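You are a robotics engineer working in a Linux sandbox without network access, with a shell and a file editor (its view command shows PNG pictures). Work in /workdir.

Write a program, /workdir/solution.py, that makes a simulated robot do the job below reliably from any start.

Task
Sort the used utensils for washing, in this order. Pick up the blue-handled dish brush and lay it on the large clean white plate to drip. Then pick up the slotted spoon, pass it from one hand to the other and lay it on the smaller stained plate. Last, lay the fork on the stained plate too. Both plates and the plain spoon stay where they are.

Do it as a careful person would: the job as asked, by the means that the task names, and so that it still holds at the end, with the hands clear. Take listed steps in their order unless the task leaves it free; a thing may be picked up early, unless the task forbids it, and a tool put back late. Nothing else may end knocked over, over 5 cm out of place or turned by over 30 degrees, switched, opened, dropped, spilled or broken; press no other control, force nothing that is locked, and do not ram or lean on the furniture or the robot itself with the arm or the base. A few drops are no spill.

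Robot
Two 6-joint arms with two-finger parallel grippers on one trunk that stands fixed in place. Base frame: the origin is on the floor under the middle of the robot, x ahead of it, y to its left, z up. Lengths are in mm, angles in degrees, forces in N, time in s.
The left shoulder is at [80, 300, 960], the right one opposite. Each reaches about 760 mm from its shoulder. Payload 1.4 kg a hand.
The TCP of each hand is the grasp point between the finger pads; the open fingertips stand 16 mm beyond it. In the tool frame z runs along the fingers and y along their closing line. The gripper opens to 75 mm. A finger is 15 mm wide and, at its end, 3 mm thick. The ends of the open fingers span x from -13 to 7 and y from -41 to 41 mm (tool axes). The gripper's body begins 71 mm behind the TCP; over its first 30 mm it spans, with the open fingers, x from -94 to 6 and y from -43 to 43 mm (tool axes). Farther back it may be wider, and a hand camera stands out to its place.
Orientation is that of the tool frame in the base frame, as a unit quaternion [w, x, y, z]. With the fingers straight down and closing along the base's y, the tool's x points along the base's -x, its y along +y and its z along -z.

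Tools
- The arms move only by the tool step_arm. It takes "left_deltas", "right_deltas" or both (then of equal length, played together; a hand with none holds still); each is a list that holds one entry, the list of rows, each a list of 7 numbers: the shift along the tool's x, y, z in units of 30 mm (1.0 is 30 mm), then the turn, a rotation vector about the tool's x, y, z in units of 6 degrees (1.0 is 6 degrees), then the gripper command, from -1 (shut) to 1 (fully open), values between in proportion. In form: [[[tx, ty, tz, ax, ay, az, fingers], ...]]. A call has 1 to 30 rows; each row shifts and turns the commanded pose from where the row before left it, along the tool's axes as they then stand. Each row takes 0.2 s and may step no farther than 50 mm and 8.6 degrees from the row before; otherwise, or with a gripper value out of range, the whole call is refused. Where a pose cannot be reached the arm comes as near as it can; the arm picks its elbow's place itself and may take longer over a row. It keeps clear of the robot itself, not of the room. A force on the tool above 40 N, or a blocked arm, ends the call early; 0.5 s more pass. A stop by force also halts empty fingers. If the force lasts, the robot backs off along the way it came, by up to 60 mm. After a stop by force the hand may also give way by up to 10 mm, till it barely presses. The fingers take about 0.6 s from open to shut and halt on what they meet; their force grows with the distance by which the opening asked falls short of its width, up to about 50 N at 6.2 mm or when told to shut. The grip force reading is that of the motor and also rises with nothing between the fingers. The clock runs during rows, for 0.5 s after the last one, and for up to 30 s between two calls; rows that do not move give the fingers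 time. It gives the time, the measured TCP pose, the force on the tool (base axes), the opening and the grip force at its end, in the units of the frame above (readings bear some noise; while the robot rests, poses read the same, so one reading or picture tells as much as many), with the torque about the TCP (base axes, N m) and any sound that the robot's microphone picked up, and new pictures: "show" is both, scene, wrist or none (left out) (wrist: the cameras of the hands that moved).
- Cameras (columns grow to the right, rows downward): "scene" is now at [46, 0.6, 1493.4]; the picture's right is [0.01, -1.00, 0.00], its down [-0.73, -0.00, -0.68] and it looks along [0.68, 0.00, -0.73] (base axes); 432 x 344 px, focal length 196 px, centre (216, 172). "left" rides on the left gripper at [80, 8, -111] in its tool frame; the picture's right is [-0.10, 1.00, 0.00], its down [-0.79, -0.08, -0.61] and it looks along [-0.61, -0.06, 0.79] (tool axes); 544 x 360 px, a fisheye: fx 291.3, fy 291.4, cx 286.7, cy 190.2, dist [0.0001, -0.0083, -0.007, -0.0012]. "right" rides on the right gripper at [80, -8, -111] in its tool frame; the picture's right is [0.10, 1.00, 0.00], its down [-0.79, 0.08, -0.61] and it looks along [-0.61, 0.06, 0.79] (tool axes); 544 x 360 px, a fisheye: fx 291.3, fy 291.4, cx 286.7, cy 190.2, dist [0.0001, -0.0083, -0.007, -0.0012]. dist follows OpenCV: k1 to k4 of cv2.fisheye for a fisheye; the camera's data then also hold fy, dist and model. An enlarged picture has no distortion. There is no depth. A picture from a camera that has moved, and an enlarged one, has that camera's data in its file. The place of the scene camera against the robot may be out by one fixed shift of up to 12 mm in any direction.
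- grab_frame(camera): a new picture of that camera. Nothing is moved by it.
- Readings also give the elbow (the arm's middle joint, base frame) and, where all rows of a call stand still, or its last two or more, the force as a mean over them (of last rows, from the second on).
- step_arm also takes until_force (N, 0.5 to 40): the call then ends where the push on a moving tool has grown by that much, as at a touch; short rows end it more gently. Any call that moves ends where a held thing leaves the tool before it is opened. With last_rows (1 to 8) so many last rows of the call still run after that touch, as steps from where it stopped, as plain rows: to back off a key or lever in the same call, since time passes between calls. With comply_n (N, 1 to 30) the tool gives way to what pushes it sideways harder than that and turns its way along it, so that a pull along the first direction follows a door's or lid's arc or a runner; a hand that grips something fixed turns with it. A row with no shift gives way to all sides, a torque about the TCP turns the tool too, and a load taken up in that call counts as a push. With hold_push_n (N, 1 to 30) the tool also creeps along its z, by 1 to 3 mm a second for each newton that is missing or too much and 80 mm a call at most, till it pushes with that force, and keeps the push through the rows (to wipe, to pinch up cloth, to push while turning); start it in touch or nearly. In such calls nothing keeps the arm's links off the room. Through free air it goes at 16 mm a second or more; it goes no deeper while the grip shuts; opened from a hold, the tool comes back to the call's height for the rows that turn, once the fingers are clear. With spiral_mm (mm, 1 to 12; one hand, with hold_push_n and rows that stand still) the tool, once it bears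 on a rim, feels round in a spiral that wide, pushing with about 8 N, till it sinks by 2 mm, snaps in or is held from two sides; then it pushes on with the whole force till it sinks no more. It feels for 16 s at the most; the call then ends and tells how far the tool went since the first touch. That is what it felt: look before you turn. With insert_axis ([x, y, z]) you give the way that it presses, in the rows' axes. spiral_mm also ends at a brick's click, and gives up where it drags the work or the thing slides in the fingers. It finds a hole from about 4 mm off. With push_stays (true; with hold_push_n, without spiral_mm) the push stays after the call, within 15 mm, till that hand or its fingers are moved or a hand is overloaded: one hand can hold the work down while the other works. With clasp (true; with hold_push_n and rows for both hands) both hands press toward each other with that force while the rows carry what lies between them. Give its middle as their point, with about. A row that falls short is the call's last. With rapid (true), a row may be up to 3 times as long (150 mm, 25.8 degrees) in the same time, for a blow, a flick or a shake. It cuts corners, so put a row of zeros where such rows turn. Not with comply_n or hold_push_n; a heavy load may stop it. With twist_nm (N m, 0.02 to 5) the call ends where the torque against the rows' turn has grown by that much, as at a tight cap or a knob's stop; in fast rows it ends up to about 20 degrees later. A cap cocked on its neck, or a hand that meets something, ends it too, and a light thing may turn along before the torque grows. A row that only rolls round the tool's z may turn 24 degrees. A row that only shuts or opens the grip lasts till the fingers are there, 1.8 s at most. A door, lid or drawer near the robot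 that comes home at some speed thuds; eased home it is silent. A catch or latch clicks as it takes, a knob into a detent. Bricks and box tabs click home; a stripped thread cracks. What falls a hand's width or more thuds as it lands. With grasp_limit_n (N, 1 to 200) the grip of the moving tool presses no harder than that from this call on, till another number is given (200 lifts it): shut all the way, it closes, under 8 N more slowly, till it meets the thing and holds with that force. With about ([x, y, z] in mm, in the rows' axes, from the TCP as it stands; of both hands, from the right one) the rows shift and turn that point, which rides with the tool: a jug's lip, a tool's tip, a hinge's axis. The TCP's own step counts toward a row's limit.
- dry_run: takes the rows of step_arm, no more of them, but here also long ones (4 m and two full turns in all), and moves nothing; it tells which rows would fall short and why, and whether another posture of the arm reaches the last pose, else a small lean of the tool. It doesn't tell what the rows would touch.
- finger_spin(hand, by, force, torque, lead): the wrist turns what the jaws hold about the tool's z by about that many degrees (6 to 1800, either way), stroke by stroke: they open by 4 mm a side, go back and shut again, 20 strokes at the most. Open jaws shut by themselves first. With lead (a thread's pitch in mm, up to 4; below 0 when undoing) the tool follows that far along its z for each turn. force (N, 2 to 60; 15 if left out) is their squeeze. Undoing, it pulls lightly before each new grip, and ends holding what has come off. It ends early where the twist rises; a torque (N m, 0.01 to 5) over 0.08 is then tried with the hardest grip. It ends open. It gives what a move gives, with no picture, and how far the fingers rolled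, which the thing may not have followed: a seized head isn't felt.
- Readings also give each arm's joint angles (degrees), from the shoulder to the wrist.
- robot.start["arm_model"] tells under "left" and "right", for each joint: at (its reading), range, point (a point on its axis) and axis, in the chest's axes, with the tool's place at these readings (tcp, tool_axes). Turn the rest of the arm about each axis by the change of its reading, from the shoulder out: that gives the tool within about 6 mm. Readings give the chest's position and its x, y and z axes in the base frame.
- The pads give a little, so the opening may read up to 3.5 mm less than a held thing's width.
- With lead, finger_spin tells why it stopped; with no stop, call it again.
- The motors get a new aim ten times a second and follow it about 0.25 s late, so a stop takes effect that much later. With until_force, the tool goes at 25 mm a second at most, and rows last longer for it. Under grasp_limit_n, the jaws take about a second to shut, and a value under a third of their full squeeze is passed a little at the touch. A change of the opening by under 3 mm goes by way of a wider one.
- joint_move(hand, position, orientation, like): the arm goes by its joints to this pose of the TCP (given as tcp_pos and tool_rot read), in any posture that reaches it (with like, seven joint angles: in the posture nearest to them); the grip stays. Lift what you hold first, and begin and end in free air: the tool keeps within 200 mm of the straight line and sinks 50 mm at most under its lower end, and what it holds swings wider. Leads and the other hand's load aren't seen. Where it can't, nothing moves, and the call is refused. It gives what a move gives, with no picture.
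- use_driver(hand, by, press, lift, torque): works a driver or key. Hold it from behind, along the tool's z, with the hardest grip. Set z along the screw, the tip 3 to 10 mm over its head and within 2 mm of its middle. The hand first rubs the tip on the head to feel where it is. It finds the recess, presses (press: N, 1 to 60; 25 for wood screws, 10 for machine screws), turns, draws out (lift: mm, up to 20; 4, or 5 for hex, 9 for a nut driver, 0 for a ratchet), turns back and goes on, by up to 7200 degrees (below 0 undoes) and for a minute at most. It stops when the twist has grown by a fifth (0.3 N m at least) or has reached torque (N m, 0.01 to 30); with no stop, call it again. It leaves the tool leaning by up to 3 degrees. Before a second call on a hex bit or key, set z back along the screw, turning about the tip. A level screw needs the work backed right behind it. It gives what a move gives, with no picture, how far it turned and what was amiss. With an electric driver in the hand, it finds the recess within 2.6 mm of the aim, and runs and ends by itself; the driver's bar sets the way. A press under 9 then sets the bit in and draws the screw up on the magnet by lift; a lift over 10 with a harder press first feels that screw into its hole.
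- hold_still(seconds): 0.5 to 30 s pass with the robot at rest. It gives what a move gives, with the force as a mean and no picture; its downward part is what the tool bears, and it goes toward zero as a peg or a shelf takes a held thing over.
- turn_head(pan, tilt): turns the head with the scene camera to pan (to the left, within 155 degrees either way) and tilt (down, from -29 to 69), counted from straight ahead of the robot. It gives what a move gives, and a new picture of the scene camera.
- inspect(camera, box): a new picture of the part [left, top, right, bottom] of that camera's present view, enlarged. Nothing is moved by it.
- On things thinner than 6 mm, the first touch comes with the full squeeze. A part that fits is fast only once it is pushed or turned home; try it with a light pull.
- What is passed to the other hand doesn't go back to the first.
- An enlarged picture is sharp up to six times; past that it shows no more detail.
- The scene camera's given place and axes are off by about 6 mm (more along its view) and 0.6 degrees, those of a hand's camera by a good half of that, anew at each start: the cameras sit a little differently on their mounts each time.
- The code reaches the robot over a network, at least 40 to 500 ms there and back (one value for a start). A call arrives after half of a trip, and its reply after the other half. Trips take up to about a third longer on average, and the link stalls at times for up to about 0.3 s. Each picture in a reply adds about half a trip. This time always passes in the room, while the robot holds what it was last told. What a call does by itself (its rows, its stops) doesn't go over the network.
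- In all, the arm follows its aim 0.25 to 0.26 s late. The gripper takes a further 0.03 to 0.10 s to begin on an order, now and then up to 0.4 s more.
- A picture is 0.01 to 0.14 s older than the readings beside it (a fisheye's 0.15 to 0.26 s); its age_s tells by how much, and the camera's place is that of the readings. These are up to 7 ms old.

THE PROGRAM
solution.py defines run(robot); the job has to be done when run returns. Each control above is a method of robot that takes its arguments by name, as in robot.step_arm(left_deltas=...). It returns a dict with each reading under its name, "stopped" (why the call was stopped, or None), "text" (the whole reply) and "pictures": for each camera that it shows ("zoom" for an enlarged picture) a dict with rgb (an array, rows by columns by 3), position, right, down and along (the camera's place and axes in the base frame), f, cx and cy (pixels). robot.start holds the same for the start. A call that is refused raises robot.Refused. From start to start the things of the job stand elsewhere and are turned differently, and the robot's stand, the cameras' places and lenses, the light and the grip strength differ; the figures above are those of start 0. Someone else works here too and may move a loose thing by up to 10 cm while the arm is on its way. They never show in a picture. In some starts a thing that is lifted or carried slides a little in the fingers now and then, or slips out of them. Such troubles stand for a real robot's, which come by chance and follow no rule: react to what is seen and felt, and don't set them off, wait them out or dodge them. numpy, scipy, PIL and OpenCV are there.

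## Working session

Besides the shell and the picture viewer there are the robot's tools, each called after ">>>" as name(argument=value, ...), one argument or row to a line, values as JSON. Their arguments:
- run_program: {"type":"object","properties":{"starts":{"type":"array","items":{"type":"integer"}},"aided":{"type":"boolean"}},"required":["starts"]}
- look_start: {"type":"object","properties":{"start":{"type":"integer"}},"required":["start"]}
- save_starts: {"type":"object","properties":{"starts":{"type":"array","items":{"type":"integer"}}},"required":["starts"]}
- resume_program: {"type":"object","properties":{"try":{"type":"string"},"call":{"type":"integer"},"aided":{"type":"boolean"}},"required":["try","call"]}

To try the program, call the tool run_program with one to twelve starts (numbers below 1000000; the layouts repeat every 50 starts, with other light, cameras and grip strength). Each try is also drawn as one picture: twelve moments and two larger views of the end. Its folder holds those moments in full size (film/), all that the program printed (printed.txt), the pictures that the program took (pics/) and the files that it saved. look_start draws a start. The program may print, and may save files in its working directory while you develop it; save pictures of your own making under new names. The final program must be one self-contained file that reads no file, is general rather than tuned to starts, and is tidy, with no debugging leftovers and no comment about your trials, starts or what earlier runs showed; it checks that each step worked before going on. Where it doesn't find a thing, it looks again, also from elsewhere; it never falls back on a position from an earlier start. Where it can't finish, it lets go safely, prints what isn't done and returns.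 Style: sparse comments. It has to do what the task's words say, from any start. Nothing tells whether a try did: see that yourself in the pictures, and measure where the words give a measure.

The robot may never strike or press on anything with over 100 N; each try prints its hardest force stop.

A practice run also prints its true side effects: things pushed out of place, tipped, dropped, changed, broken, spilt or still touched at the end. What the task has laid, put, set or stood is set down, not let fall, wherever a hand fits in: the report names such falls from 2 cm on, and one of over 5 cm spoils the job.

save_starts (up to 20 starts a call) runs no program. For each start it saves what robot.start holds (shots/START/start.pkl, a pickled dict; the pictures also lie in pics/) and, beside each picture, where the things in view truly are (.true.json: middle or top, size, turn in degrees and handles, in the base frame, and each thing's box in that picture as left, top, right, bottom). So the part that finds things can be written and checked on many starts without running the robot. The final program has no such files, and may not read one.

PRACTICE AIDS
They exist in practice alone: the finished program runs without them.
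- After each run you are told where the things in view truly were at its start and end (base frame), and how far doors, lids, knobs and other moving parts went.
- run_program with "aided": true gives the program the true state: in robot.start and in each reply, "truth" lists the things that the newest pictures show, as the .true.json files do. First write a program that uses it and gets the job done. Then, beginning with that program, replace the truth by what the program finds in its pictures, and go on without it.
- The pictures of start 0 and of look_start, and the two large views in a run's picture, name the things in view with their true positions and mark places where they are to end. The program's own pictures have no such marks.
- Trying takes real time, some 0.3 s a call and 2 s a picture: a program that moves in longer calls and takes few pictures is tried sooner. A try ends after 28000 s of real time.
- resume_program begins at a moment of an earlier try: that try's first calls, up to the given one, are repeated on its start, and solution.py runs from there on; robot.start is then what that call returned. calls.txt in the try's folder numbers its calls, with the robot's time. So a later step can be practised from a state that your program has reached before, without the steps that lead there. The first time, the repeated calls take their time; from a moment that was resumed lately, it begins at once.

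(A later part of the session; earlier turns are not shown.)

```bash
cd /workdir; cat src/c_robot.py
```

```text
# ---------------------------------------------------------------- moving and looking

class Setback(Exception):
    """A step did not work out; the thing has to be looked for again."""


PARKED = np.array([-65, 0, 85, 80, 90, 0.0])
BALL = grid([-1, 0, 1], [-1, 0, 1], [-1, 0, 1])
BALL = BALL / np.maximum(norm(BALL), 1)[:, None]


class Body:
    """The robot, with moves and pictures in calibrated coordinates."""

    def __init__(self, robot):
        self.robot, self.state = robot, robot.start
        self.calibration = Calibration()
        self.command = {side: self.reading(side) for side in SIDES}
        self.opening = {side: 75.0 for side in SIDES}
        self.load = {side: np.zeros((0, 3)) for side in SIDES}
        self.lens = dict(robot.start["pictures"])

    def reading(self, side):
        w, x, y, z = self.state[side + "_tool_rot"]
        T = shift(*self.state[side + "_tcp_pos"])
        T[:3, :3] = Rotation.from_quat([x, y, z, w]).as_matrix()
        return T

    def hand(self, side):
        return self.calibration.hand(side, self.reading(side))

    def width(self, side):
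        return self.state[side + "_width"]

    def margin(self, side, poses):
        return joint_margin(self.calibration.aim(side, poses))

    def play(self, paths, rest=2):
        """Plays the commanded poses of one or both hands, then rests for some rows."""
        count = max(len(path) for path in paths.values()) + rest
        poses = {side: np.array([self.command[side], *path, *[path[-1]] * (count - len(path))])
                 for side, path in paths.items()}
        for first in range(0, count, 30):
            arguments = {}
            for side, path in poses.items():
                part = path[first:first + 31]
                steps = inverse(part[:-1]) @ part[1:]
                fingers = np.full(len(steps), np.clip(self.opening[side] / 37.5 - 1, -1, 1))
                rows = np.c_[steps[:, :3, 3] / 30, rotvec(steps) / 6, fingers]
                arguments[side + "_deltas"] = [rows.tolist()]
                self.command[side] = part[-1]
            self.state = self.robot.step_arm(**arguments)
            for side in poses:
                self.calibration.moved(side, self.reading(side))
                if self.state["stopped"] or side + " hand out of reach" in self.state["text"]:
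                    self.command[side] = self.reading(side)
            if self.state["stopped"]:
                raise Setback(self.state["stopped"])

    def route(self, side, goal, pace, straight=False):
        """Commanded poses from here to the goal joints, along which nothing dips."""
        start, end = self.command[side], forward(side, goal)
        q, points = joints(side, start), np.vstack([hand_points(20), self.load[side]])
        for count in range(1, 200):
            part = np.linspace(0, 1, count + 1)
            path = forward(side, q + part[:, None] * (goal - q))
            path[0] = start
            line = path.copy()
            if straight:
                line[:, :3, 3] = start[:3, 3] + part[:, None] * (end - start)[:3, 3]
            else:
                low = apply(path, points)[..., 2].min(1)
                line[:, 2, 3] += np.maximum(low[0] + part * (low[-1] - low[0]) - low, 0)
            reached = joint_margin(joints(side, line)) > 0
            path[reached] = line[reached]
            steps = inverse(path[:-1]) @ path[1:]
            if norm(steps[:, :3, 3]).max() <= pace and norm(rotvec(steps)).max() <= pace / 5:
                break
        return path[1:]

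    def move(self, pace=30, straight=False, **goals):
        self.play({side: self.route(side, self.calibration.aim(side, goal), pace, straight)
                   for side, goal in goals.items()})

    def push(self, side, offset, pace=10, rest=2):
        """Shifts the commanded pose by an offset in the base frame."""
        count = int(norm(offset) / pace) + 1
        parts = np.outer(offset, np.arange(1, count + 1) / count)
        self.play({side: shift(*parts) @ self.command[side]}, rest)

    def settle(self, side, goal, tolerance=2.5, axes=(1, 1, 1)):
        """Works against the joints' friction till the hand is at the goal."""
        for _ in range(5):
            error = (goal - self.hand(side))[:3, 3] * axes
            if norm(error) < tolerance:
                return
            self.push(side, error * min(0.8, 5 / norm(error)))

    def lower(self, side, gap, beyond, force):
        """Feels down for a touch expected gap mm below; true if the hand was held up.

        Friction alone can hold a joint for some steps, so a halt counts only with a force.
        """
        expected = self.reading(side)[2, 3] - gap
        if gap > 8:
            self.push(side, np.array([0, 0, 6 - gap]), pace=6, rest=1)
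        heights = [self.reading(side)[2, 3]]
        while heights[-1] > expected - beyond and len(heights) < 20:
            self.push(side, np.array([0, 0, -3.5]), rest=1)
            heights.append(self.reading(side)[2, 3])
            needed = force + np.clip((heights[-1] - expected - 2) / 2, 0, 3)
            borne = self.state[side + "_ft_force"][2] > needed
            steps = 2 if borne else 6
            if len(heights) > steps and heights[-1 - steps] - heights[-1] < 2.2:
                return True
        return False

    def fingers(self, side, opening):
        self.opening[side] = opening
        self.play({side: [self.command[side]]}, rest=4)

    def raised(self, side, pose, rise):
        """The pose that much higher, drawn in where the reach demands it."""
        inward = shoulder(side)[:2] - pose[:2, 3]
        back = np.arange(0, 120, 3.0)
        goals = shift(*np.outer(inward / norm(inward), back), rise) @ pose
        return goals[np.argmax(np.minimum(self.margin(side, goals), 1.5) - 1e-3 * back)]

    def rise(self, side, height, pace=12):
        """Lifts the hand till nothing of it or its load is lower than that over the counter."""
        for tolerance in (3, 6):
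            hand = self.hand(side)
            points = apply(hand, np.vstack([hand_points(self.width(side)), self.load[side]]))
            missing = self.calibration.counter + height - points[:, 2].min()
            if missing > tolerance and tolerance == 3:
                self.move(pace, True, **{side: self.raised(side, hand, missing)})
            elif missing > tolerance:
                self.push(side, np.array([0, 0, min(missing, 10)]))

    def park(self, *sides):
        for side in sides:
            self.rise(side, 70, 20)
        self.play({side: self.route(side, PARKED, 38) for side in sides})

    def turn_head(self, pan, tilt):
        self.state = self.robot.turn_head(pan=pan, tilt=tilt)
        self.lens["scene"] = self.state["pictures"]["scene"]

    def camera_reading(self, camera):
        if camera in SIDES:
            return self.reading(camera)
        lens = self.lens["scene"]
        T = shift(*lens["position"])
        T[:3, :3] = np.c_[lens["right"], lens["down"], lens["along"]]
        return T

    def view(self, camera, picture):
        view = View(camera, picture, self.calibration.camera(camera, self.camera_reading(camera)))
        for side in SIDES:
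            hand, half = self.hand(side), self.width(side) / 2
            pad = 3 * BALL
            for sign in (1, -1):
                finger = hand_points(2 * half)[:11]
                for part in (finger[:7], finger[5:]):
                    points = np.vstack([part, part * [1, 0, 1] + [0, half, 0]]) * [1, sign, 1]
                    view.hide(apply(hand, (points[:, None] + pad).reshape(-1, 3)))
            view.hide(apply(hand, grid([-98, 10], [-50, 50], [-60, -101])))
            if side != camera:
                chain = [T[:3, 3] for T in links(side, joints(side, hand))[:4]]
                chain.append(apply(hand, np.array([[-44, 0, -90]]))[0])
                stalk = apply(hand, np.array([[-44, 0, -111], [80, 0, -111]]))
                for a, b, radius in zip([*chain[:-1], stalk[0]], [*chain[1:], stalk[1]],
                                        (55, 55, 65, 42, 22)):
                    view.hide(np.vstack([a + radius * BALL, b + radius * BALL]))
        return view

    def frame(self, camera):
        return self.view(camera, self.robot.grab_frame(camera=camera)["pictures"][camera])

    def close_up(self, camera, points, border=0.12):
        """An enlarged view of the points, or None where the camera doesn't face them."""
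        lens = self.lens[camera]
        size = np.array(lens["rgb"].shape[1::-1])
        pose = self.calibration.camera(camera, self.camera_reading(camera))
        uv = project(lens, apply(inverse(pose), points))
        extra = border * np.ptp(uv, axis=0).max() + 2
        low, high = np.clip(uv.min(0) - extra, 0, size), np.clip(uv.max(0) + extra, 0, size)
        if (high - low).min() < 12:
            return None
        box = [int(b) for b in (*low, *high)]
        return self.view(camera, self.robot.inspect(camera=camera, box=box)["pictures"]["zoom"])
```

```bash
cd /workdir; cat src/d_world.py src/e_plan.py
```

```text
# ---------------------------------------------------------------- what lies where

WORK_X = (290, 770)
STRIPS = ((-640, -200), (-380, 60), (-140, 300), (170, 610))
HEAD_TILT = 50
FOUND, SURE = 0.42, 0.6


class World:
    def __init__(self, body):
        self.body, self.calibration = body, body.calibration
        self.poses = {}

    def ground(self, xy):
        height = np.zeros(xy.shape[:-1])
        for plate in PLATES:
            height = np.maximum(height, plate.height(norm(xy - self.calibration.centre(plate))))
        return self.calibration.counter + height

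    def resting(self, thing, places):
        """Poses of the thing at rest on counter or plates, for rows of x, y, yaw and roll."""
        flat = shift(places[:, 0], places[:, 1]) @ turn("z", places[:, 2])
        rolled = turn("x", places[:, 3])
        hull = apply(flat @ rolled, thing.hull)
        gap = (self.ground(hull[..., :2]) - hull[..., 2]).astype(np.float32)
        arm = np.float32(thing.hull[:, 0] - thing.balance)
        low, high = np.full(len(gap), -0.3, np.float32), np.full(len(gap), 0.3, np.float32)
        for _ in range(8):
            slope = (low + high) / 2
            lifted = gap - slope[:, None] * arm
            ahead = arm[lifted.argmax(1)] > 0
            low, high = np.where(ahead, slope, low), np.where(ahead, high, slope)
        z = lifted.max(1) - slope * thing.balance
        return shift(z=z) @ flat @ turn("y", -np.degrees(np.arctan(slope))) @ rolled

    def region(self, x_range, y_range):
        return grid(x_range, y_range, [self.calibration.counter + 10])

    def find_plate(self, plate):
        """Searches the whole work area for a rim of the plate's size."""
        view = self.body.close_up("scene", self.region(WORK_X, (STRIPS[0][0], STRIPS[-1][1])), 0)
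        rim = self.calibration.rim(plate) - [*self.calibration.centre(plate), 0]
        centres = grid(np.arange(*WORK_X, 4), np.arange(-600, 500, 4), [0])
        loops = view.pixels(centres[:, None] + rim[::2])
        normal = outward(loops)
        (v, u, seen), (v2, u2, _) = (view.lookup(loops + d * normal) for d in (-2, 2))
        votes = (np.clip((view.china[v, u] - view.china[v2, u2]) / 20, -1, 1) * seen).mean(1)
        state = self.calibration.x.copy(), self.calibration.P.copy()
        for _ in range(3):
            centre = centres[votes.argmax()]
            self.calibration.reset(plate, centre[:2])
            if self.see_plate(plate):
                return
            votes[norm(centres - centre) < 25] = -1
        self.calibration.x, self.calibration.P = state
        raise Setback(f"the {plate.name} is not to be seen")

    def see_plate(self, plate):
        view = self.body.close_up("scene", self.calibration.rim(plate))
        return view is not None and self.calibration.see_rims(
            view, self.body.camera_reading("scene"), [plate], 12)

    def follow_plate(self, plate):
        """Looks at the plate again; true if it has been moved, with what lies on it."""
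        if self.see_plate(plate):
            return False
        before = self.calibration.centre(plate).copy()
        self.find_plate(plate)
        way = self.calibration.centre(plate) - before
        log("plate refound", plate.name, way)
        for thing, pose in self.poses.items():
            if norm(pose[:2, 3] - before) < plate.radius:
                self.poses[thing] = shift(*way) @ pose
        return norm(way) > 6

    def see_fingers(self, side):
        """Corrects the place of the hand's camera by the open fingers."""
        tips = apply(self.body.hand(side), grid([-14, 8], [-48, 48], [-12, 16]))
        view = self.body.close_up(side, tips)
        view.hidden[:] = 0
        return self.calibration.see_fingers(view, self.body.width(side))

    def orient(self, side, doubt=12):
        """Corrects the arm's calibration by the rims that its camera sees."""
        view = self.body.frame(side)
        plates = [plate for plate in PLATES
                  if view.lookup(view.pixels(self.calibration.rim(plate)))[2].sum() > 14]
        return bool(plates) and self.calibration.see_rims(view, self.body.reading(side), plates, doubt)

    def scan(self, thing, views, spots, yaws, rolls):
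        """The best fit of the thing at rest near any of the spots, as score and pose."""
        def score(places, slack, count):
            upturned = 0.03 * (abs(places[:, 3]) > 30)
            return match(thing, self.resting(thing, places), views, slack, count) - upturned

        for view, (other, pose) in product(views, self.poses.items()):
            if other is not thing:
                for part in np.array_split(other.hull.reshape(4, -1, 3), 8, axis=1):
                    view.hide(apply(pose, part.reshape(-1, 3)))
        middle = np.c_[spots, self.ground(spots) + thing.at(0)[0]]
        v, u, seen = views[0].lookup(views[0].pixels(middle))
        slack = max(2, round(5 * views[0].scale(middle.mean(0))))
        busy = views[0].edges(thing.blue, slack).max(0)[v, u] > 0.35
        spots = spots[np.where(seen, busy, views[0].hidden_weight < 1)]
        if not len(spots):
            return 0.0, None
        turns = grid(yaws, rolls)
        seeds = np.c_[np.repeat(spots, len(turns), 0), np.tile(turns, (len(spots), 1))]
        place, value = climb(score, seeds, np.array([3, 3, 2.5, 4 * (len(rolls) > 1)]))
        return value, self.resting(thing, place[None])[0]

    def scan_near(self, thing, views, pose, reach, twist):
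        steps = np.arange(-reach, reach + 1, 5)
        yaws = heading(pose) + np.arange(-twist, twist + 1, 5)
        return self.scan(thing, views, pose[:2, 3] + grid(steps, steps), yaws, [rolling(pose)])

    def confirm(self, thing, pose, reach=15, twist=10):
        """Fits the thing in a close-up from the head, near the pose."""
        around = apply(pose, thing.hull)[:, None] + grid([-reach, reach], [-reach, reach], [0])
        view = self.body.close_up("scene", around.reshape(-1, 3))
        if view is None:
            return 0.0, None
        view.hidden_weight = 1
        return self.scan_near(thing, [view], pose, reach, twist)

    def search(self, thing, rolls):
        """Searches the work area strip by strip."""
        best = (0.0, None)
        for strip in STRIPS:
            view = self.body.close_up("scene", self.region(WORK_X, strip), 0)
            if view is None:
                continue
            view.hidden_weight = 1
            spots = grid(np.arange(*WORK_X, 6), np.arange(*strip, 6))
            value, pose = self.scan(thing, [view], spots, np.arange(0, 360, 6), rolls)
            if value > FOUND - 0.1:
                closer, pose = self.confirm(thing, pose)
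                best = max(best, ((value + closer) / 2, pose), key=lambda fit: fit[0])
        return best

    def find(self, thing, rolls=(0,)):
        """Looks where the thing was last, then everywhere, then with the head turned."""
        fit, last = (0.0, None), self.poses.pop(thing, None)
        if last is not None:
            fit = self.confirm(thing, last)
        if fit[0] < SURE:
            fit = max(fit, self.search(thing, rolls), key=lambda f: f[0])
        for pan in (20, -20):
            if fit[0] < FOUND:
                self.body.turn_head(pan, HEAD_TILT + 5)
                fit = self.search(thing, thing.rolls)
                self.body.turn_head(0, HEAD_TILT)
        log("find", thing.name, fit[0], fit[1] is not None and rolling(fit[1]))
        if fit[0] < FOUND:
            raise Setback(f"the {thing.name} is not to be seen")
        self.poses[thing] = fit[1]

    def follow(self, thing, side, reach, twist):
        """Fits the thing in the hand's view, where it has to be about as it was thought."""
        before = self.poses[thing]
        value, pose = self.scan_near(thing, [self.body.frame(side)], before, reach, twist)
        log("follow", thing.name, value, pose is not None and (pose - before)[:3, 3], pose is not None and heading(pose) - heading(before))
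        if value < FOUND or norm(apply(pose - before, thing.hull)).max() > 20:
            raise Setback(f"the {thing.name} is no longer where it was")
        self.poses[thing] = pose

    def lies_on(self, thing, plate):
        spine = apply(self.poses[thing], thing.spine(np.array([*thing.ends, thing.balance])))
        r = norm(spine[:, :2] - self.calibration.centre(plate))
        log("lies_on", thing.name, r)
        return r[:2].max() < plate.radius + 25 and r[2] < plate.radius / 2

    def in_air(self, thing, pose, views, pivot, spread):
        """Fits a held thing about the pose expected; spread holds three shifts and three turns."""
        def poses(p):
            return (pose @ shift(*(pivot + p[:, :3]).T) @ turn("z", p[:, 5]) @ turn("y", p[:, 4])
                    @ turn("x", p[:, 3]) @ shift(*-pivot))

        def score(p, slack, count):
            return match(thing, poses(p), views, slack, count) - 0.006 * ((p / spread) ** 2).sum(1)

        seeds = np.random.default_rng(0).normal(size=(6000, 6)) * spread * 1.3
        best, value = climb(score, seeds, np.minimum(spread, 3))
        log("in_air", thing.name, value, best)
        return value, poses(best[None])[0]


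# ---------------------------------------------------------------- choosing poses

CARRY = {BRUSH: 50, SPOON: 48, FORK: 58}
GRIP_STATIONS = {BRUSH: {0: 0, -20: 2, -40: 6, -60: 14, 20: 3, 40: 8, 60: 16},
                 SPOON: {-42: 0, -48: 10, -74: 18, 14: 0, 22: 3},
                 FORK: {-25: 0, -40: 2, -55: 6, -10: 2, 10: 6, 28: 8}}
USUAL_LEAN = {BRUSH: 15, SPOON: 40, FORK: 20}
BITE = 18
TARGET = {BRUSH: CLEAN_PLATE, SPOON: STAINED_PLATE, FORK: STAINED_PLATE}
ASIDE = {BRUSH: (0,), SPOON: (17,), FORK: (20, 26, 32, 38)}
TOO_DEAR = 150


@dataclass
class Grip:
    """The hand's pose in the frame of the thing, and the station that it holds."""
    thing: Utensil
    station: float
    hand: np.ndarray

    @property
    def width(self):
        return 2 * self.thing.at(self.station)[1]

    @property
    def point(self):
        return self.thing.spine(np.array([self.station]))


def hand_at(points, yaw, lean, depth):
    """Hand poses whose fingertips reach depth mm below the points."""
    T = pointing(yaw, lean)
    tips = points + T[..., :3, 2] * (depth / np.cos(np.radians(lean)))[..., None]
    return shift(*tips.T) @ T @ shift(*-FINGERTIP)


class Planner:
    def __init__(self, world):
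        self.world, self.body, self.calibration = world, world.body, world.calibration

    def strain(self, side, hands):
        """A cost that grows toward the joints' limits."""
        margin = self.body.margin(side, hands)
        return 1.5 * np.maximum(8 - margin, 0) + 40 * np.maximum(2 - margin, 0)

    def clearance(self, points, thing, rims=True):
        """For each set of points, its distance from the other utensils and the plates' rims."""
        cloud = [apply(pose, other.hull) for other, pose in self.world.poses.items()
                 if other is not thing]
        cloud += [self.calibration.rim(plate) for plate in PLATES if rims]
        if not cloud:
            return np.full(len(points), 50.0)
        return np.minimum(cKDTree(np.vstack(cloud)).query(points)[0].min(1), 50)

    def taking(self, thing, ways):
        """Hand poses and openings for rows of station, flip, lean and skew."""
        station, flip, lean, skew = ways.T
        pose = self.world.poses[thing]
        points = apply(pose, thing.spine(station))
        depth = np.minimum(points[:, 2] - self.world.ground(points[:, :2]), BITE)
        return (hand_at(points, heading(pose) + flip + skew, lean, depth),
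                2 * thing.at(station)[1] + 26 + 0.3 * abs(skew))

    def grip_of(self, thing, way):
        """The grip that comes of a way of taking, once the fingers have squared the thing up."""
        hands, _ = self.taking(thing, way[None] * [1, 1, 1, 0])
        return Grip(thing, way[0], inverse(self.world.poses[thing]) @ hands[0])

    def choose(self, thing, side):
        """The best way to take the thing from where it lies and to bring it to its plate."""
        pose, to_pass = self.world.poses[thing], thing is SPOON and side == "right"
        stations = GRIP_STATIONS[thing]
        ways = grid(list(stations), [0, 180], np.arange(0, 48, 3), [0, -6, 6, -12, 12, -20, 20, -28, 28])
        station, flip, lean, skew = ways.T
        hands, openings = self.taking(thing, ways)
        outside = apply(hands, np.array([hand_points(o) for o in openings]))
        overhead = cKDTree(apply(pose, thing.hull)).query(outside[:, -8:])[0].min(1)
        cost = (np.array([stations[s] for s in station])
                + 0.3 * abs(lean - USUAL_LEAN[thing]) + 0.8 * abs(skew)
                + self.strain(side, hands) + 0.3 * self.strain(side, shift(z=15) @ hands)
                + 3 * np.maximum(14 - self.clearance(outside, thing), 0)
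                + 2 * np.maximum(28 - overhead, 0))
        if to_pass:
            cost += TOO_DEAR * (((station > 0) != (flip > 0)) | (lean < 30))
        best, way = TOO_DEAR, None
        for i in np.argsort(cost)[:150]:
            if cost[i] >= best - 8:
                break
            grip = self.grip_of(thing, ways[i])
            later = self.passing(grip, rolling(pose)) if to_pass else self.laying(grip, rolling(pose), side)
            if cost[i] + later[0] < best:
                best, way = cost[i] + later[0], ways[i]
        log("choose", thing.name, way, best)
        if way is None:
            raise Setback(f"the {thing.name} is out of reach")
        return way

    def laying(self, grip, roll, side, near=None):
        """The best way to lay the held thing across its plate: cost, hand pose, thing's pose."""
        thing, plate, aside = grip.thing, TARGET[grip.thing], ASIDE[grip.thing]
        yaws = np.arange(0, 360, 5) if near is None else near + np.arange(-5, 6, 5)
        yaw, across, along = grid(yaws, np.unique(np.outer([1, -1], aside)), [0, -8, 8, -16, 16]).T
        flat = shift(*self.calibration.centre(plate)) @ turn("z", yaw) @ shift(along, across)
        poses = self.world.resting(thing, np.c_[flat[:, :2, 3], yaw, np.full(len(yaw), roll)])
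        outside = apply(poses @ grip.hand, hand_points(grip.width + 14))
        over = outside[..., 2] - self.world.ground(outside[..., :2])
        lift = np.maximum(-over.min(1), 0)
        hands = shift(z=lift) @ poses @ grip.hand
        points = np.concatenate([outside, apply(poses, thing.hull)], 1)
        q = joints(side, hands)
        cost = (self.strain(side, hands) + 0.3 * self.strain(side, shift(z=35) @ hands)
                + 0.4 * abs(along) + 0.5 * (abs(across) - aside[0]) + 0.3 * lift
                + 0.05 * norm(q[:, 4:] - [90, 0]) + 2 * np.maximum(12 - over[:, -8:].min(1), 0)
                + 4 * np.maximum(12 - self.clearance(points, thing, rims=False), 0))
        i = cost.argmin()
        return cost[i], hands[i], poses[i]

    def passing(self, grip, roll):
        """The best way to offer the spoon to the left hand: cost, spoon pose, left grip."""
        station = 20.0 if grip.station < -12 else -66.0
        middle_x = min(self.calibration.centre(plate)[0] for plate in PLATES)
        x, y, yaw, lean = grid(middle_x + np.arange(-100, 41, 20), np.arange(-140, 61, 20),
                               np.arange(60, 121, 10), [36, 40, 44, 48]).T
        flip = 180 * (station < 0)
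        rolled = turn("x", roll)
        height = self.calibration.counter + CARRY[SPOON] - apply(rolled, SPOON.hull)[:, 2].min()
        poses = (shift(x, y, height) @ turn("z", yaw + flip) @ rolled
                 @ shift(-(station + grip.station) / 2))
        points = apply(poses, SPOON.spine(np.array([station])))[:, 0]
        takers = hand_at(points, yaw + 180, lean, np.full(len(x), 8.0))
        givers = poses @ grip.hand
        way = turn("z", yaw)[:, None, :3, 0]
        left, right = apply(takers, hand_points(20)), apply(givers, hand_points(20))
        gap = (left * way).sum(2).min(1) - (right * way).sum(2).max(1)
        both = np.concatenate([left, right], 1)
        below = apply(poses, SPOON.hull)
        cost = (self.strain("right", givers) + self.strain("left", takers)
                + self.strain("left", shift(z=30) @ takers) + 2 * np.maximum(22 - gap, 0)
                + 0.15 * np.maximum(middle_x - x, 0) + 0.1 * abs(yaw - 90) + 0.3 * abs(lean - 38)
                + 10 * (self.world.ground(below[..., :2]) > self.calibration.counter).mean(1)
                + 0.01 * abs(y) + 2 * np.maximum(30 - self.clearance(both, SPOON), 0))
        i = cost.argmin()
        return cost[i], poses[i], Grip(SPOON, station, inverse(poses[i]) @ takers[i])
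```

```bash
cd /workdir; cat src/a_geom.py src/b_vision.py
```

```text
"""Sorts the used utensils: the brush onto the clean plate, then the slotted spoon (passed
from the right hand to the left) and the fork onto the stained plate.

Lengths are in mm, angles in degrees, poses are 4 x 4 matrices in the base frame.
"""
from contextlib import suppress
from dataclasses import dataclass
from functools import cached_property
from itertools import product

import cv2
import numpy as np
from scipy.spatial import cKDTree
from scipy.spatial.transform import Rotation

SIDES = ("left", "right")
SIGN = {"left": -1, "right": 1}


# ---------------------------------------------------------------- geometry

def turn(axis, angle):
    a = np.radians(angle)
    i, j = {"x": (1, 2), "y": (2, 0), "z": (0, 1)}[axis]
    T = np.broadcast_to(np.eye(4), np.shape(a) + (4, 4)).copy()
    T[..., i, i] = T[..., j, j] = np.cos(a)
    T[..., j, i] = np.sin(a)
    T[..., i, j] = -np.sin(a)
    return T


def shift(x=0.0, y=0.0, z=0.0):
    xyz = np.stack(np.broadcast_arrays(x, y, z), -1)
    T = np.broadcast_to(np.eye(4), xyz.shape[:-1] + (4, 4)).copy()
    T[..., :3, 3] = xyz
    return T


def nudge(rotvec, offset):
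    T = shift(*offset)
    T[:3, :3] = Rotation.from_rotvec(rotvec, degrees=True).as_matrix()
    return T


def inverse(T):
    return np.linalg.inv(T)


def apply(T, points):
    return points @ np.swapaxes(T[..., :3, :3], -1, -2) + T[..., None, :3, 3]


def rotvec(T):
    return Rotation.from_matrix(T[..., :3, :3]).as_rotvec(degrees=True)


def heading(T):
    return np.degrees(np.arctan2(T[..., 1, 0], T[..., 0, 0]))


def rolling(T):
    return np.degrees(np.arctan2(T[..., 2, 1], T[..., 2, 2]))


def norm(v):
    return np.linalg.norm(v, axis=-1)


def grid(*axes):
    return np.stack(np.meshgrid(*axes, indexing="ij"), -1).reshape(-1, len(axes)).astype(float)


def pointing(yaw, lean, bank=0.0):
    """Fingers down, their tips leaning toward the direction yaw, banked about it."""
    return turn("z", yaw) @ turn("x", bank) @ turn("y", 180 - lean)


# ---------------------------------------------------------------- the arms

JOINT_LOW = np.array([-148, -88, 30, -88, 2, -118])
JOINT_HIGH = np.array([173, 118, 175, 88, 178, 118])
WRIST_TO_TCP = np.array([44, 0, 166.3])
UPPER_ARM, FOREARM, ELBOW_BEND = 264, np.hypot(245, 60), np.degrees(np.arctan2(60, 245))
FINGERTIP = np.array([4.0, 0.0, 16.0])


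def shoulder(side):
    return np.array([60, -300 * SIGN[side], 960.0])


def links(side, q):
    s, q = SIGN[side], np.moveaxis(q, -1, 0)
    base = shift(*shoulder(side)) @ turn("z", s * q[0]) @ shift(20)
    elbow = base @ turn("y", q[1]) @ shift(z=UPPER_ARM)
    pitch = elbow @ turn("y", q[2] - 90) @ shift(245, 0, 60)
    wrist = pitch @ turn("y", q[3]) @ shift(74)
    tool = wrist @ turn("z", s * (90 - q[4])) @ turn("x", s * q[5]) @ turn("y", 90)
    return base, elbow, pitch, wrist, tool @ shift(*WRIST_TO_TCP)


def forward(side, q):
    return links(side, q)[-1]


def joints(side, T):
    """Inverse kinematics; a pose beyond reach gives the stretched arm."""
    s = SIGN[side]
    w = T[..., :3, 3] - T[..., :3, :3] @ WRIST_TO_TCP - shoulder(side)
    azimuth = np.degrees(np.arctan2(w[..., 1], w[..., 0]))
    M = turn("z", -azimuth) @ T @ turn("y", -90)
    yaw = np.degrees(np.arcsin(np.clip(M[..., 1, 0], -1, 1)))
    pitch = np.degrees(np.arctan2(-M[..., 2, 0], M[..., 0, 0]))
    M = turn("z", -yaw) @ turn("y", -pitch) @ M
    roll = np.degrees(np.arctan2(M[..., 2, 1], M[..., 1, 1]))
    r = norm(w[..., :2]) - 20 - 74 * np.cos(np.radians(pitch))
    z = w[..., 2] + 74 * np.sin(np.radians(pitch))
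    cosine = (r * r + z * z - UPPER_ARM ** 2 - FOREARM ** 2) / (2 * UPPER_ARM * FOREARM)
    bend = np.arccos(np.clip(cosine, -1, 1))
    lift = np.degrees(np.arctan2(r, z)
                      - np.arctan2(FOREARM * np.sin(bend), UPPER_ARM + FOREARM * np.cos(bend)))
    elbow = np.degrees(bend) + ELBOW_BEND
    return np.stack([s * azimuth, lift, elbow, pitch - lift - elbow + 90, 90 - s * yaw, s * roll], -1)


def joint_margin(q):
    return np.minimum(q - JOINT_LOW, JOINT_HIGH - q).min(-1)


def hand_points(opening):
    """Points on the outside of the fingers, the gripper's body and the camera (tool frame)."""
    finger = np.array([[6, 0, 16], [6, 3, 15], [-3.5, 3, 14], [6, 5, 3], [-11, 5, 3],
                       [6, 8, -12], [-19, 8, -15], [6, 18, -37], [-40, 10, -42], [6, 30, -62],
                       [-90, 10, -62]]) + [0, opening / 2, 0]
    body = grid([-94, 6], [-43, 43], [-71, -101])
    camera = grid([64, 96], [-22, 22], [-127, -95])
    return np.vstack([finger, finger * [1, -1, 1], body, camera])


# ---------------------------------------------------------------- the things

@dataclass
class Plate:
    name: str
    radius: float
    rim_height: float
    profile: tuple

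    def height(self, r):
        return np.interp(r, *self.profile, right=0)


class Utensil:
    """A chain of elliptic sections along x, as it lies on a flat surface.

    Each section: station, height of its middle, half width, half thickness, and how far
    the thing reaches below that middle.
    """

    def __init__(self, name, sections, balance, blue=False, rolls=(0, 180)):
        self.name, self.balance, self.blue, self.rolls = name, balance, blue, rolls
        self.sections = np.array(sections, float)
        self.ends = self.sections[[0, -1], 0]

    def at(self, s):
        return [np.interp(s, self.sections[:, 0], column) for column in self.sections.T[1:]]

    def stations(self, count):
        s = np.linspace(*self.ends, 400)
        arc = np.r_[0, np.cumsum(np.hypot(np.diff(s), np.diff(self.at(s)[1])))]
        return np.interp(np.linspace(0, arc[-1], count), arc, s)

    def spine(self, s):
        return np.stack([s, np.zeros_like(s), self.at(s)[0]], -1)

    @cached_property
    def hull(self):
        s = self.stations(25)
        _, w, t, below = self.at(s)
        o = np.zeros_like(s)
        offsets = ([o, w, o], [o, -w, o], [o, o, t], [o, o, -below])
        return np.vstack([self.spine(s) + np.transpose(d) for d in offsets])

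    def outline(self, eyes, count):
        """The closed silhouette as seen from each of the eyes (own frame)."""
        s = self.stations(count)
        s = np.r_[s, s[-2:0:-1]]
        loop = spine = np.float32(self.spine(s))
        radii = np.float32(np.c_[0 * s, np.transpose(self.at(s)[1:3])])
        for _ in range(2):
            along = np.roll(loop, -1, -2) - np.roll(loop, 1, -2)
            normal = np.cross(np.float32(eyes[:, None]) - spine, along) * radii
            loop = spine + radii * normal / (norm(normal)[..., None] + 1e-6)
        return loop


CLEAN_PLATE = Plate("large plate", 134, 24, ([0, 70, 88, 134], [7, 7, 17, 25]))
STAINED_PLATE = Plate("stained plate", 99.3, 19, ([0, 50, 75, 100], [7, 7, 12, 20]))
PLATES = (CLEAN_PLATE, STAINED_PLATE)

BRUSH = Utensil("dish brush", [
    (-125, 8, 0, 1, 2), (-123, 8, 6, 4, 4), (-114, 8, 11.5, 7, 7), (-78, 11, 12.5, 7, 8),
    (-39, 16, 12, 8.5, 8.5), (1, 24, 9, 7.5, 7.5), (38, 31, 8, 5.5, 6.5), (70, 32, 9.5, 7, 6),
    (80, 30, 12.5, 6, 8), (88, 30, 19, 9, 29), (97, 29, 20, 7, 29), (105, 28, 20.5, 6, 28),
    (114, 28, 18.5, 6, 28), (121, 27, 14, 6, 27), (126, 26, 0, 5, 20)],
    balance=10, blue=True, rolls=(0, 70, -70, 180))
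SPOON = Utensil("slotted spoon", [
    (-94, 2, 0, 1, 1), (-92, 2, 4.5, 1.5, 1.5), (-85, 2, 8.5, 2, 2), (-75, 2.5, 11, 2, 2),
    (-59, 3, 8, 2, 2), (-39, 4, 7.5, 2, 2), (-10, 6, 5, 1, 2), (15, 6.5, 3.6, 2, 2),
    (35, 5.5, 6.5, 0.5, 2), (39, 6, 15, 1, 4), (48, 8, 21, 1, 8), (64, 11, 24, 1, 10),
    (78, 14, 20.5, 1, 8), (88, 16, 13.5, 1, 5), (93, 17, 5, 1, 2), (94, 17, 0, 1, 1)], balance=5)
FORK = Utensil("fork", [
    (-85, 2, 0, 1, 1), (-83, 2, 4, 1.5, 1.5), (-75, 3, 6.5, 2, 2), (-55, 6, 6, 2, 2),
    (-20, 10, 3.6, 2, 2), (6, 13, 2, 1, 2), (17, 12, 2.4, 1, 2), (27, 10, 3.5, 2, 2),
    (35, 6, 10, 1.5, 1.5), (48, 3, 11.5, 1.2, 3), (62, 6, 11, 1, 1), (75, 12, 10, 1, 1),
    (85, 18.5, 8.5, 0.7, 0.7), (85.5, 19, 0, 0, 0)], balance=0)


# ---------------------------------------------------------------- pictures

def project(lens, points):
    """Pixels of points given in the camera's own axes."""
    x, y, z = np.moveaxis(points, -1, 0)
    if lens.get("model") == "fisheye":
        r = np.hypot(x, y) + 1e-9
        angle = np.minimum(np.arctan2(r, z), 1.4)
        scale = angle * np.polyval([*lens["dist"][::-1], 1], angle ** 2) / r
    else:
        scale = 1 / np.maximum(z, 1)
    return np.stack([lens["cx"] + lens["f"] * scale * x, lens["cy"] + lens["f"] * scale * y], -1)


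def outward(loop):
    """Unit normals of closed pixel loops."""
    along = np.roll(loop, -1, -2) - np.roll(loop, 1, -2)
    normal = np.stack([along[..., 1], -along[..., 0]], -1) / (norm(along)[..., None] + 1e-9)
    sense = np.sign(((loop - loop.mean(-2, keepdims=True)) * normal).sum((-1, -2), keepdims=True))
    return normal * sense


def gradients(image, blur):
    image = cv2.GaussianBlur(image, (0, 0), blur)
    return [cv2.Sobel(image, cv2.CV_32F, d, 1 - d) / 8 for d in (1, 0)]


class View:
    """A picture, the pose of its camera and a mask of what the robot hides in it."""

    BINS = 12

    def __init__(self, camera, picture, pose):
        self.camera, self.lens, self.pose = camera, picture, pose
        self.rgb = picture["rgb"].astype(np.float32)
        self.size = np.array(self.rgb.shape[1::-1])
        self.hidden = np.zeros(self.rgb.shape[:2], np.uint8)
        self.hidden_weight = 0.15
        self._edges = {}

    def pixels(self, points):
        return project(self.lens, apply(inverse(self.pose), points))

    def scale(self, point):
        return self.lens["f"] / norm(point - self.pose[:3, 3])

    def hide(self, points):
        local = apply(inverse(self.pose), points)
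        local = local[local[:, 2] > 20]
        if len(local) > 2:
            corners = np.clip(project(self.lens, local), -5000, 5000).astype(np.int32)
            cv2.fillConvexPoly(self.hidden, cv2.convexHull(corners), 1)

    def lookup(self, uv):
        """Row, column and visibility of pixel positions."""
        rounded = np.rint(uv).astype(int)
        inside = np.clip(rounded, 2, self.size - 3)
        u, v = inside[..., 0], inside[..., 1]
        return v, u, (inside == rounded).all(-1) & (self.hidden[v, u] == 0)

    @cached_property
    def china(self):
        """Brightness in which the warm white of the plates stands out from the steel."""
        return cv2.GaussianBlur(self.rgb @ np.float32([1.5, 0.5, -1]), (0, 0), 0.8)

    def edges(self, blue, slack):
        """Edge strength (0 to 1) for each direction, spread over slack pixels."""
        if (blue, slack) in self._edges:
            return self._edges[blue, slack]
        if slack:
            disc = cv2.getStructuringElement(cv2.MORPH_ELLIPSE, (2 * slack + 1,) * 2)
            maps = np.array([cv2.GaussianBlur(cv2.dilate(m, disc), (0, 0), 0.5 * slack)
                             for m in self.edges(blue, 0)])
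        else:
            if blue:
                share = (self.rgb[..., 2] - self.rgb[..., 0]) / (self.rgb[..., 2] + 25)
                image = 150 * np.clip(share - np.median(share) - 0.06, 0, 0.25)
            else:
                image = self.rgb.mean(-1)
            (gx, gy), soft = gradients(image, 0.7), np.hypot(*gradients(image, 3))
            power = np.maximum(np.hypot(gx, gy) - soft, 0) ** 2
            direction = np.arctan2(gy, gx)
            strength = power / (power + (2 if blue else 4) ** 2)
            maps = np.array([strength * np.cos(direction - np.float32(k * np.pi / self.BINS)) ** 8
                             for k in range(self.BINS)])
        self._edges[blue, slack] = maps
        return maps

    def support(self, loops, blue, slack, band):
        """For each point of the pixel loops: how well an outer edge runs there, and if it shows."""
        normal = outward(loops)
        angle = np.arctan2(normal[..., 1], normal[..., 0])
        k = np.rint(angle * self.BINS / np.pi).astype(int) % self.BINS
        v, u, seen = self.lookup(loops)
        value = self.edges(blue, slack)[k, v, u]
        v, u, _ = self.lookup(loops + normal * band)
        return value - 0.6 * self.edges(blue, 0)[k, v, u], seen

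    def step_edges(self, image, uv, normal, reach):
        """Where the image falls most steeply along each normal, and by how much."""
        steps = np.arange(-reach - 1.5, reach + 1.6, 0.5)
        line = (uv[:, None] + steps[:, None] * normal[:, None]).astype(np.float32)
        values = cv2.remap(image, line[..., 0], line[..., 1], cv2.INTER_LINEAR)
        fall = values[:, :-4] - values[:, 4:]
        rows, k = np.arange(len(uv)), fall[:, 1:-1].argmax(1) + 1
        a, b, c = (fall[rows, k + d] for d in (-1, 0, 1))
        offset = steps[k + 2] + 0.25 * np.clip((a - c) / (a - 2 * b + c - 1e-6), -1, 1)
        peak = (b >= a) & (b >= c) & self.lookup(line)[2].all(1)
        return uv + offset[:, None] * normal, b * peak, values


UNSEEN = 0.25


def match(thing, poses, views, slack, count):
    """Edge support of the thing's silhouette at each pose, weak stretches counting most."""
    total = weight = 0
    for view in views:
        to_camera = inverse(view.pose) @ poses
        eyes = -np.einsum("hji,hj->hi", to_camera[:, :3, :3], to_camera[:, :3, 3])
        loops = project(view.lens, apply(to_camera, thing.outline(eyes, count)))
        scale = view.scale(np.median(poses[:, :3, 3], 0))
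        value, seen = view.support(loops, thing.blue, max(1, round(slack * scale)),
                                   (4 + slack) * scale + 1)
        value, seen = (np.roll(a, count // 8, 1).reshape(len(poses), 8, -1) for a in (value, seen))
        share = np.where(seen, 1, view.hidden_weight)
        stretches = (np.where(seen, value, UNSEEN) * share).sum(2) / share.sum(2)
        total = total + ((1 - stretches) ** 2 * share.sum(2)).sum(1)
        weight = weight + share.sum((1, 2))
    return 1 - np.sqrt(total / weight)


def climb(score, seeds, spread, slacks=(4, 2.5, 1.5, 0.8)):
    """Coarse-to-fine random search from the seeds; gives the best parameters and score."""
    rng = np.random.default_rng(0)
    values = np.concatenate([score(part, slacks[0], 21)
                             for part in np.array_split(seeds, len(seeds) // 8000 + 1)])
    best = seeds[np.argsort(-values)[:60]]
    for slack, keep in zip(slacks, (60, 24, 8, 4)):
        best = best[:keep]
        for _ in range(3):
            steps = rng.normal(size=(len(best), 24, len(spread))) * spread * slack / slacks[0]
            steps[:, 0] = 0
            trials = best[:, None] + steps
            values = score(trials.reshape(-1, len(spread)), slack, 41).reshape(len(best), -1)
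            best, values = trials[np.arange(len(best)), values.argmax(1)], values.max(1)
        best = best[np.argsort(-values)]
    return best[0], values.max()


# ---------------------------------------------------------------- self-calibration

MOUNT = {"left": nudge([-28.45, -31.36, 91.76], [80, 7.9, -111]),
         "right": nudge([-30.57, -27.71, 81.11], [80, -7.9, -111])}
USUAL_JOINTS = np.array([10, 30, 70, 60, 90, 0])
FINGER_OUTLINE = np.array([[-13, 0, -1], [-11, 0, 4], [-7, 0, 9.5], [-3.5, 0, 14], [1, 0, 15],
                           [6, 0.3, 15.7], [6, 1.6, 16.1], [6, 2.8, 15], [6, 3.9, 10],
                           [6, 5.1, 4], [6, 6.3, -2], [6, 7.5, -8], [6, 8.3, -12]])


class Calibration:
    """A Kalman filter over the errors of the joints and cameras, the counter's height and the
    plates, fed with the plates' rims and the fingertips as the cameras see them."""

    def __init__(self):
        blocks = {"scene": [0.7] * 3 + [8] * 3, "counter": [15]}
        for plate in PLATES:
            blocks[plate.name] = [10, 10, 0.6, 0.6]
        for side in SIDES:
            blocks[side, "offset"] = [1.2, 2.2, 2.2, 2.2, 2.2, 2.2]
            blocks[side, "slope"] = [0.5] * 6
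            blocks[side, "play"] = [0.15, 0.2, 0.2, 0.3, 0.3, 0.3]
            blocks[side, "mount"] = [0.4] * 3 + [3] * 3
        ends = np.cumsum([len(b) for b in blocks.values()])
        self.index = {key: np.arange(end - len(blocks[key]), end) for key, end in zip(blocks, ends)}
        self.sigma = np.concatenate(list(blocks.values()))
        self.x, self.P = np.zeros(ends[-1]), np.diag(self.sigma ** 2.0)
        self.x[self.index["counter"]] = 870
        self.last_joints = {}
        for side in SIDES:
            usual = forward(side, USUAL_JOINTS)
            self.update(lambda x: (self.hand(side, usual, x) - usual)[:3, 3] / 8)

    @property
    def counter(self):
        return self.x[self.index["counter"][0]]

    def centre(self, plate):
        return self.x[self.index[plate.name][:2]]

    def reset(self, plate, centre):
        i = self.index[plate.name]
        self.x[i] = [*centre, 0, 0]
        self.P[i], self.P[:, i] = 0, 0
        self.P[i, i] = self.sigma[i] ** 2

    def joint_error(self, side, q, x=None):
        x = self.x if x is None else x
        offset, slope, play = (x[self.index[side, k]] for k in ("offset", "slope", "play"))
        return offset + slope * (q - USUAL_JOINTS) / 30 + play

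    def hand(self, side, reading, x=None):
        """Where the hand truly is at that reading."""
        q = joints(side, reading)
        return forward(side, q + self.joint_error(side, q, x))

    def aim(self, side, pose):
        """The joint readings at which the hand is truly at that pose."""
        q = joints(side, pose)
        return q - self.joint_error(side, q - self.joint_error(side, q))

    def mount(self, side, x=None):
        error = (self.x if x is None else x)[self.index[side, "mount"]]
        return MOUNT[side] @ nudge(error[:3], error[3:])

    def camera(self, camera, reading, x=None):
        """The true camera pose, from the pose read for the head's camera or for the hand."""
        if camera in SIDES:
            return self.hand(camera, reading, x) @ self.mount(camera, x)
        error = (self.x if x is None else x)[self.index["scene"]]
        return reading @ nudge(error[:3], error[3:])

    def rim(self, plate, x=None):
        x = self.x if x is None else x
        cx, cy, a, b = x[self.index[plate.name]]
        angle = np.linspace(0, 2 * np.pi, 72, endpoint=False)
        r = plate.radius + a * np.cos(2 * angle) + b * np.sin(2 * angle)
        z = x[self.index["counter"]] + plate.rim_height + 0 * r
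        return np.c_[cx + r * np.cos(angle), cy + r * np.sin(angle), z]

    def moved(self, side, reading):
        """Lets the joints' play change with the way that the arm has gone."""
        q = joints(side, reading)
        way = norm(q - self.last_joints.get(side, q))
        self.last_joints[side] = q
        i, kept = self.index[side, "play"], 0.3 + 0.7 * np.exp(-way / 3)
        kept *= np.exp(-way / 40)
        self.x[i] *= kept
        self.P[i] *= kept
        self.P[:, i] *= kept
        self.P[i, i] += (1 - kept ** 2) * self.sigma[i] ** 2

    def solve(self, residual, x, robust=np.inf):
        """One robust Gauss-Newton step from x; gives the new state and its covariance."""
        r = residual(x)
        J = np.array([residual(x + d) - r for d in np.eye(len(x)) * 1e-3]).T * 1e3
        information, step = np.linalg.inv(self.P), np.zeros(len(x))
        for _ in range(6):
            weighted = J.T / (1 + ((r + J @ step) / robust) ** 2)
            P = np.linalg.inv(information + weighted @ J)
            step = P @ (information @ (self.x - x) - weighted @ r)
        return x + step, P

    def update(self, residual):
        self.x, self.P = self.solve(residual, self.x)

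    def plausible(self, x):
        return (x - self.x) @ np.linalg.solve(self.P, x - self.x) < 45

    def fit_edges(self, view, image, curves, normals, least_fall, noise, reaches):
        """Fits the pixel curves(x) to the image's edges; true if enough of them were found."""
        uv, x = curves(self.x), self.x
        normal = normals(uv)
        shifts = grid(*[np.arange(-reaches[0], reaches[0] + 1, 1.5)] * 2)
        spots = (uv + shifts[:, None]).astype(np.float32)
        inner, outer = (cv2.remap(image, p[..., 0], p[..., 1], cv2.INTER_LINEAR)
                        for p in (spots + np.float32(d * normal) for d in (-2.5, 2.5)))
        votes = np.clip((inner - outer) / (3 * least_fall), -0.5, 1) * view.lookup(spots)[2]
        uv = uv + shifts[np.argmax(votes.sum(1) * (1 - 0.15 * norm(shifts) / reaches[0]))]
        for reach in reaches[1:]:
            normal = normals(uv)
            found, fall, _ = view.step_edges(image, uv, normal, reach)
            good = fall > least_fall
            if good.sum() < 14:
                return False
            x, P = self.solve(lambda y: ((curves(y) - found) * normal).sum(1)[good] / noise, x,
                              robust=0.4 * reach / noise)
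            uv = curves(x)
        close = good & (abs(((uv - found) * normal).sum(1)) < 1.2)
        if close.sum() < max(14, 0.45 * view.lookup(uv)[2].sum()) or not self.plausible(x):
            return False
        self.x, self.P = x, P
        return True

    def feel_counter(self, side, reading, opening):
        def residual(x):
            lowest = apply(self.hand(side, reading, x), hand_points(opening))[:, 2].min()
            return (lowest - x[self.index["counter"]]) / 1.5

        self.update(residual)

    def see_rims(self, view, reading, plates, doubt):
        def curves(x):
            rims = np.vstack([self.rim(plate, x) for plate in plates])
            return project(view.lens, apply(inverse(self.camera(view.camera, reading, x)), rims))

        def normals(uv):
            return outward(uv.reshape(len(plates), -1, 2)).reshape(-1, 2)

        found = self.fit_edges(view, view.china, curves, normals, 5, 1.2, (doubt, 8, 6, 4, 3, 2))
        view.pose = self.camera(view.camera, reading)
        return found

    def see_fingers(self, view, opening):
        finger = FINGER_OUTLINE + [0, opening / 2, 0]
        outline = np.vstack([finger, finger * [1, -1, 1]])

        def curves(x):
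            return project(view.lens, apply(inverse(self.mount(view.camera, x)), outline))[used]

        whole = project(view.lens, apply(inverse(self.mount(view.camera)), outline))
        used = np.tile(np.r_[False, [True] * (len(finger) - 2), False], 2)
        normal = outward(whole.reshape(2, -1, 2)).reshape(-1, 2)[used]
        darkness = -cv2.GaussianBlur(np.minimum(view.rgb.mean(-1), 130), (0, 0), 1)
        return self.fit_edges(view, darkness, curves, lambda uv: normal, 15, 1.5, (42, 6, 4, 3))
```

```bash
cd /workdir; cat dev/build.sh dev/sum.py; ls src dev; cat src/t_full.py 2>/dev/null || cat dev/t_full.py; ls runs/012_start13 runs/012_start13/film; cat runs/012_start13/printed.txt
```

```text
cd /workdir
if [ -n "$1" ]; then cat src/[a-z]_*.py dev/tail_common.py dev/$1.py > solution.py
else cat src/[a-z]_*.py | grep -v '^ *log(' > solution.py; fi
python3 -c "import ast;ast.parse(open('solution.py').read())"
import sys,glob,re
for d in sorted(glob.glob('runs/%s_*'%sys.argv[1]),key=lambda d:int(d.split('start')[1])):
    L=[l.rstrip() for l in open(d+'/log.txt')];o=[]
    def vals(key):
        r={}
        for l in L:
            m=re.match(r'\s*\d+ %s (dish brush|slotted spoon|fork) (-?[\d.]+)'%key,l)
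            if m: r.setdefault(m[1],[]).append(float(m[2]))
        return key+' '+'/'.join('%.2f'%min(r[k])if k in r else '-' for k in ('dish brush','slotted spoon','fork'))
    z=lambda key:' '.join(('' if 'False' not in l else '!')+re.findall(r'-?[\d.]+',l)[-1] for l in L if re.match(r'\s*\d+ '+key,l))
    print(d.split('_')[1],vals('find'),vals('follow'),vals('in_air'),'| touch',z('touch'),'| lay',z('lay touch'),'| taker',z('taker'),'| r',[re.findall(r'[\d.]+',l)[-1] for l in L if 'lies_on' in l][-3:])
    for l in L:
        if any(w in l for w in ('SETBACK',' ! ','refound')) or ('survey' in l and l.count("'")<8): print('    ',l[:170])
dev:
base.py
build.sh
calls.py
clean_v1.py
desc.py
ed.py
fing.py
fit0.py
fit1.py
fit2.py
fits.py
k0.py
kin.py
lag.py
m0.png
m1.py
m12.png
m24.png
m36.png
mont.py
mount.py
obs.pkl
ov.py
p1.py
replay.py
shape0.py
shape1.py
shape2.py
sum.py
t_full.py
t_grip.py
t_survey.py
tab.py
tail_common.py
v.png
v1.png
v_0left.png
v_0right.png
v_1left.png
v_1right.png
v_2left.png
v_2right.png
views0.pkl

src:
a_geom.py
b_vision.py
c_robot.py
d_world.py
e_plan.py
f_task.py
def main(robot):
    _run(robot)
runs/012_start13:
calls.txt
film
film.png
log.txt
pics
printed.txt
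rec.pkl
solution.py

runs/012_start13/film:
00_0s.png
01_14s.png
02_34s.png
03_45s.png
04_69s.png
05_89s.png
06_107s.png
07_127s.png
08_157s.png
09_176s.png
10_207s.png
11_233s.png
```

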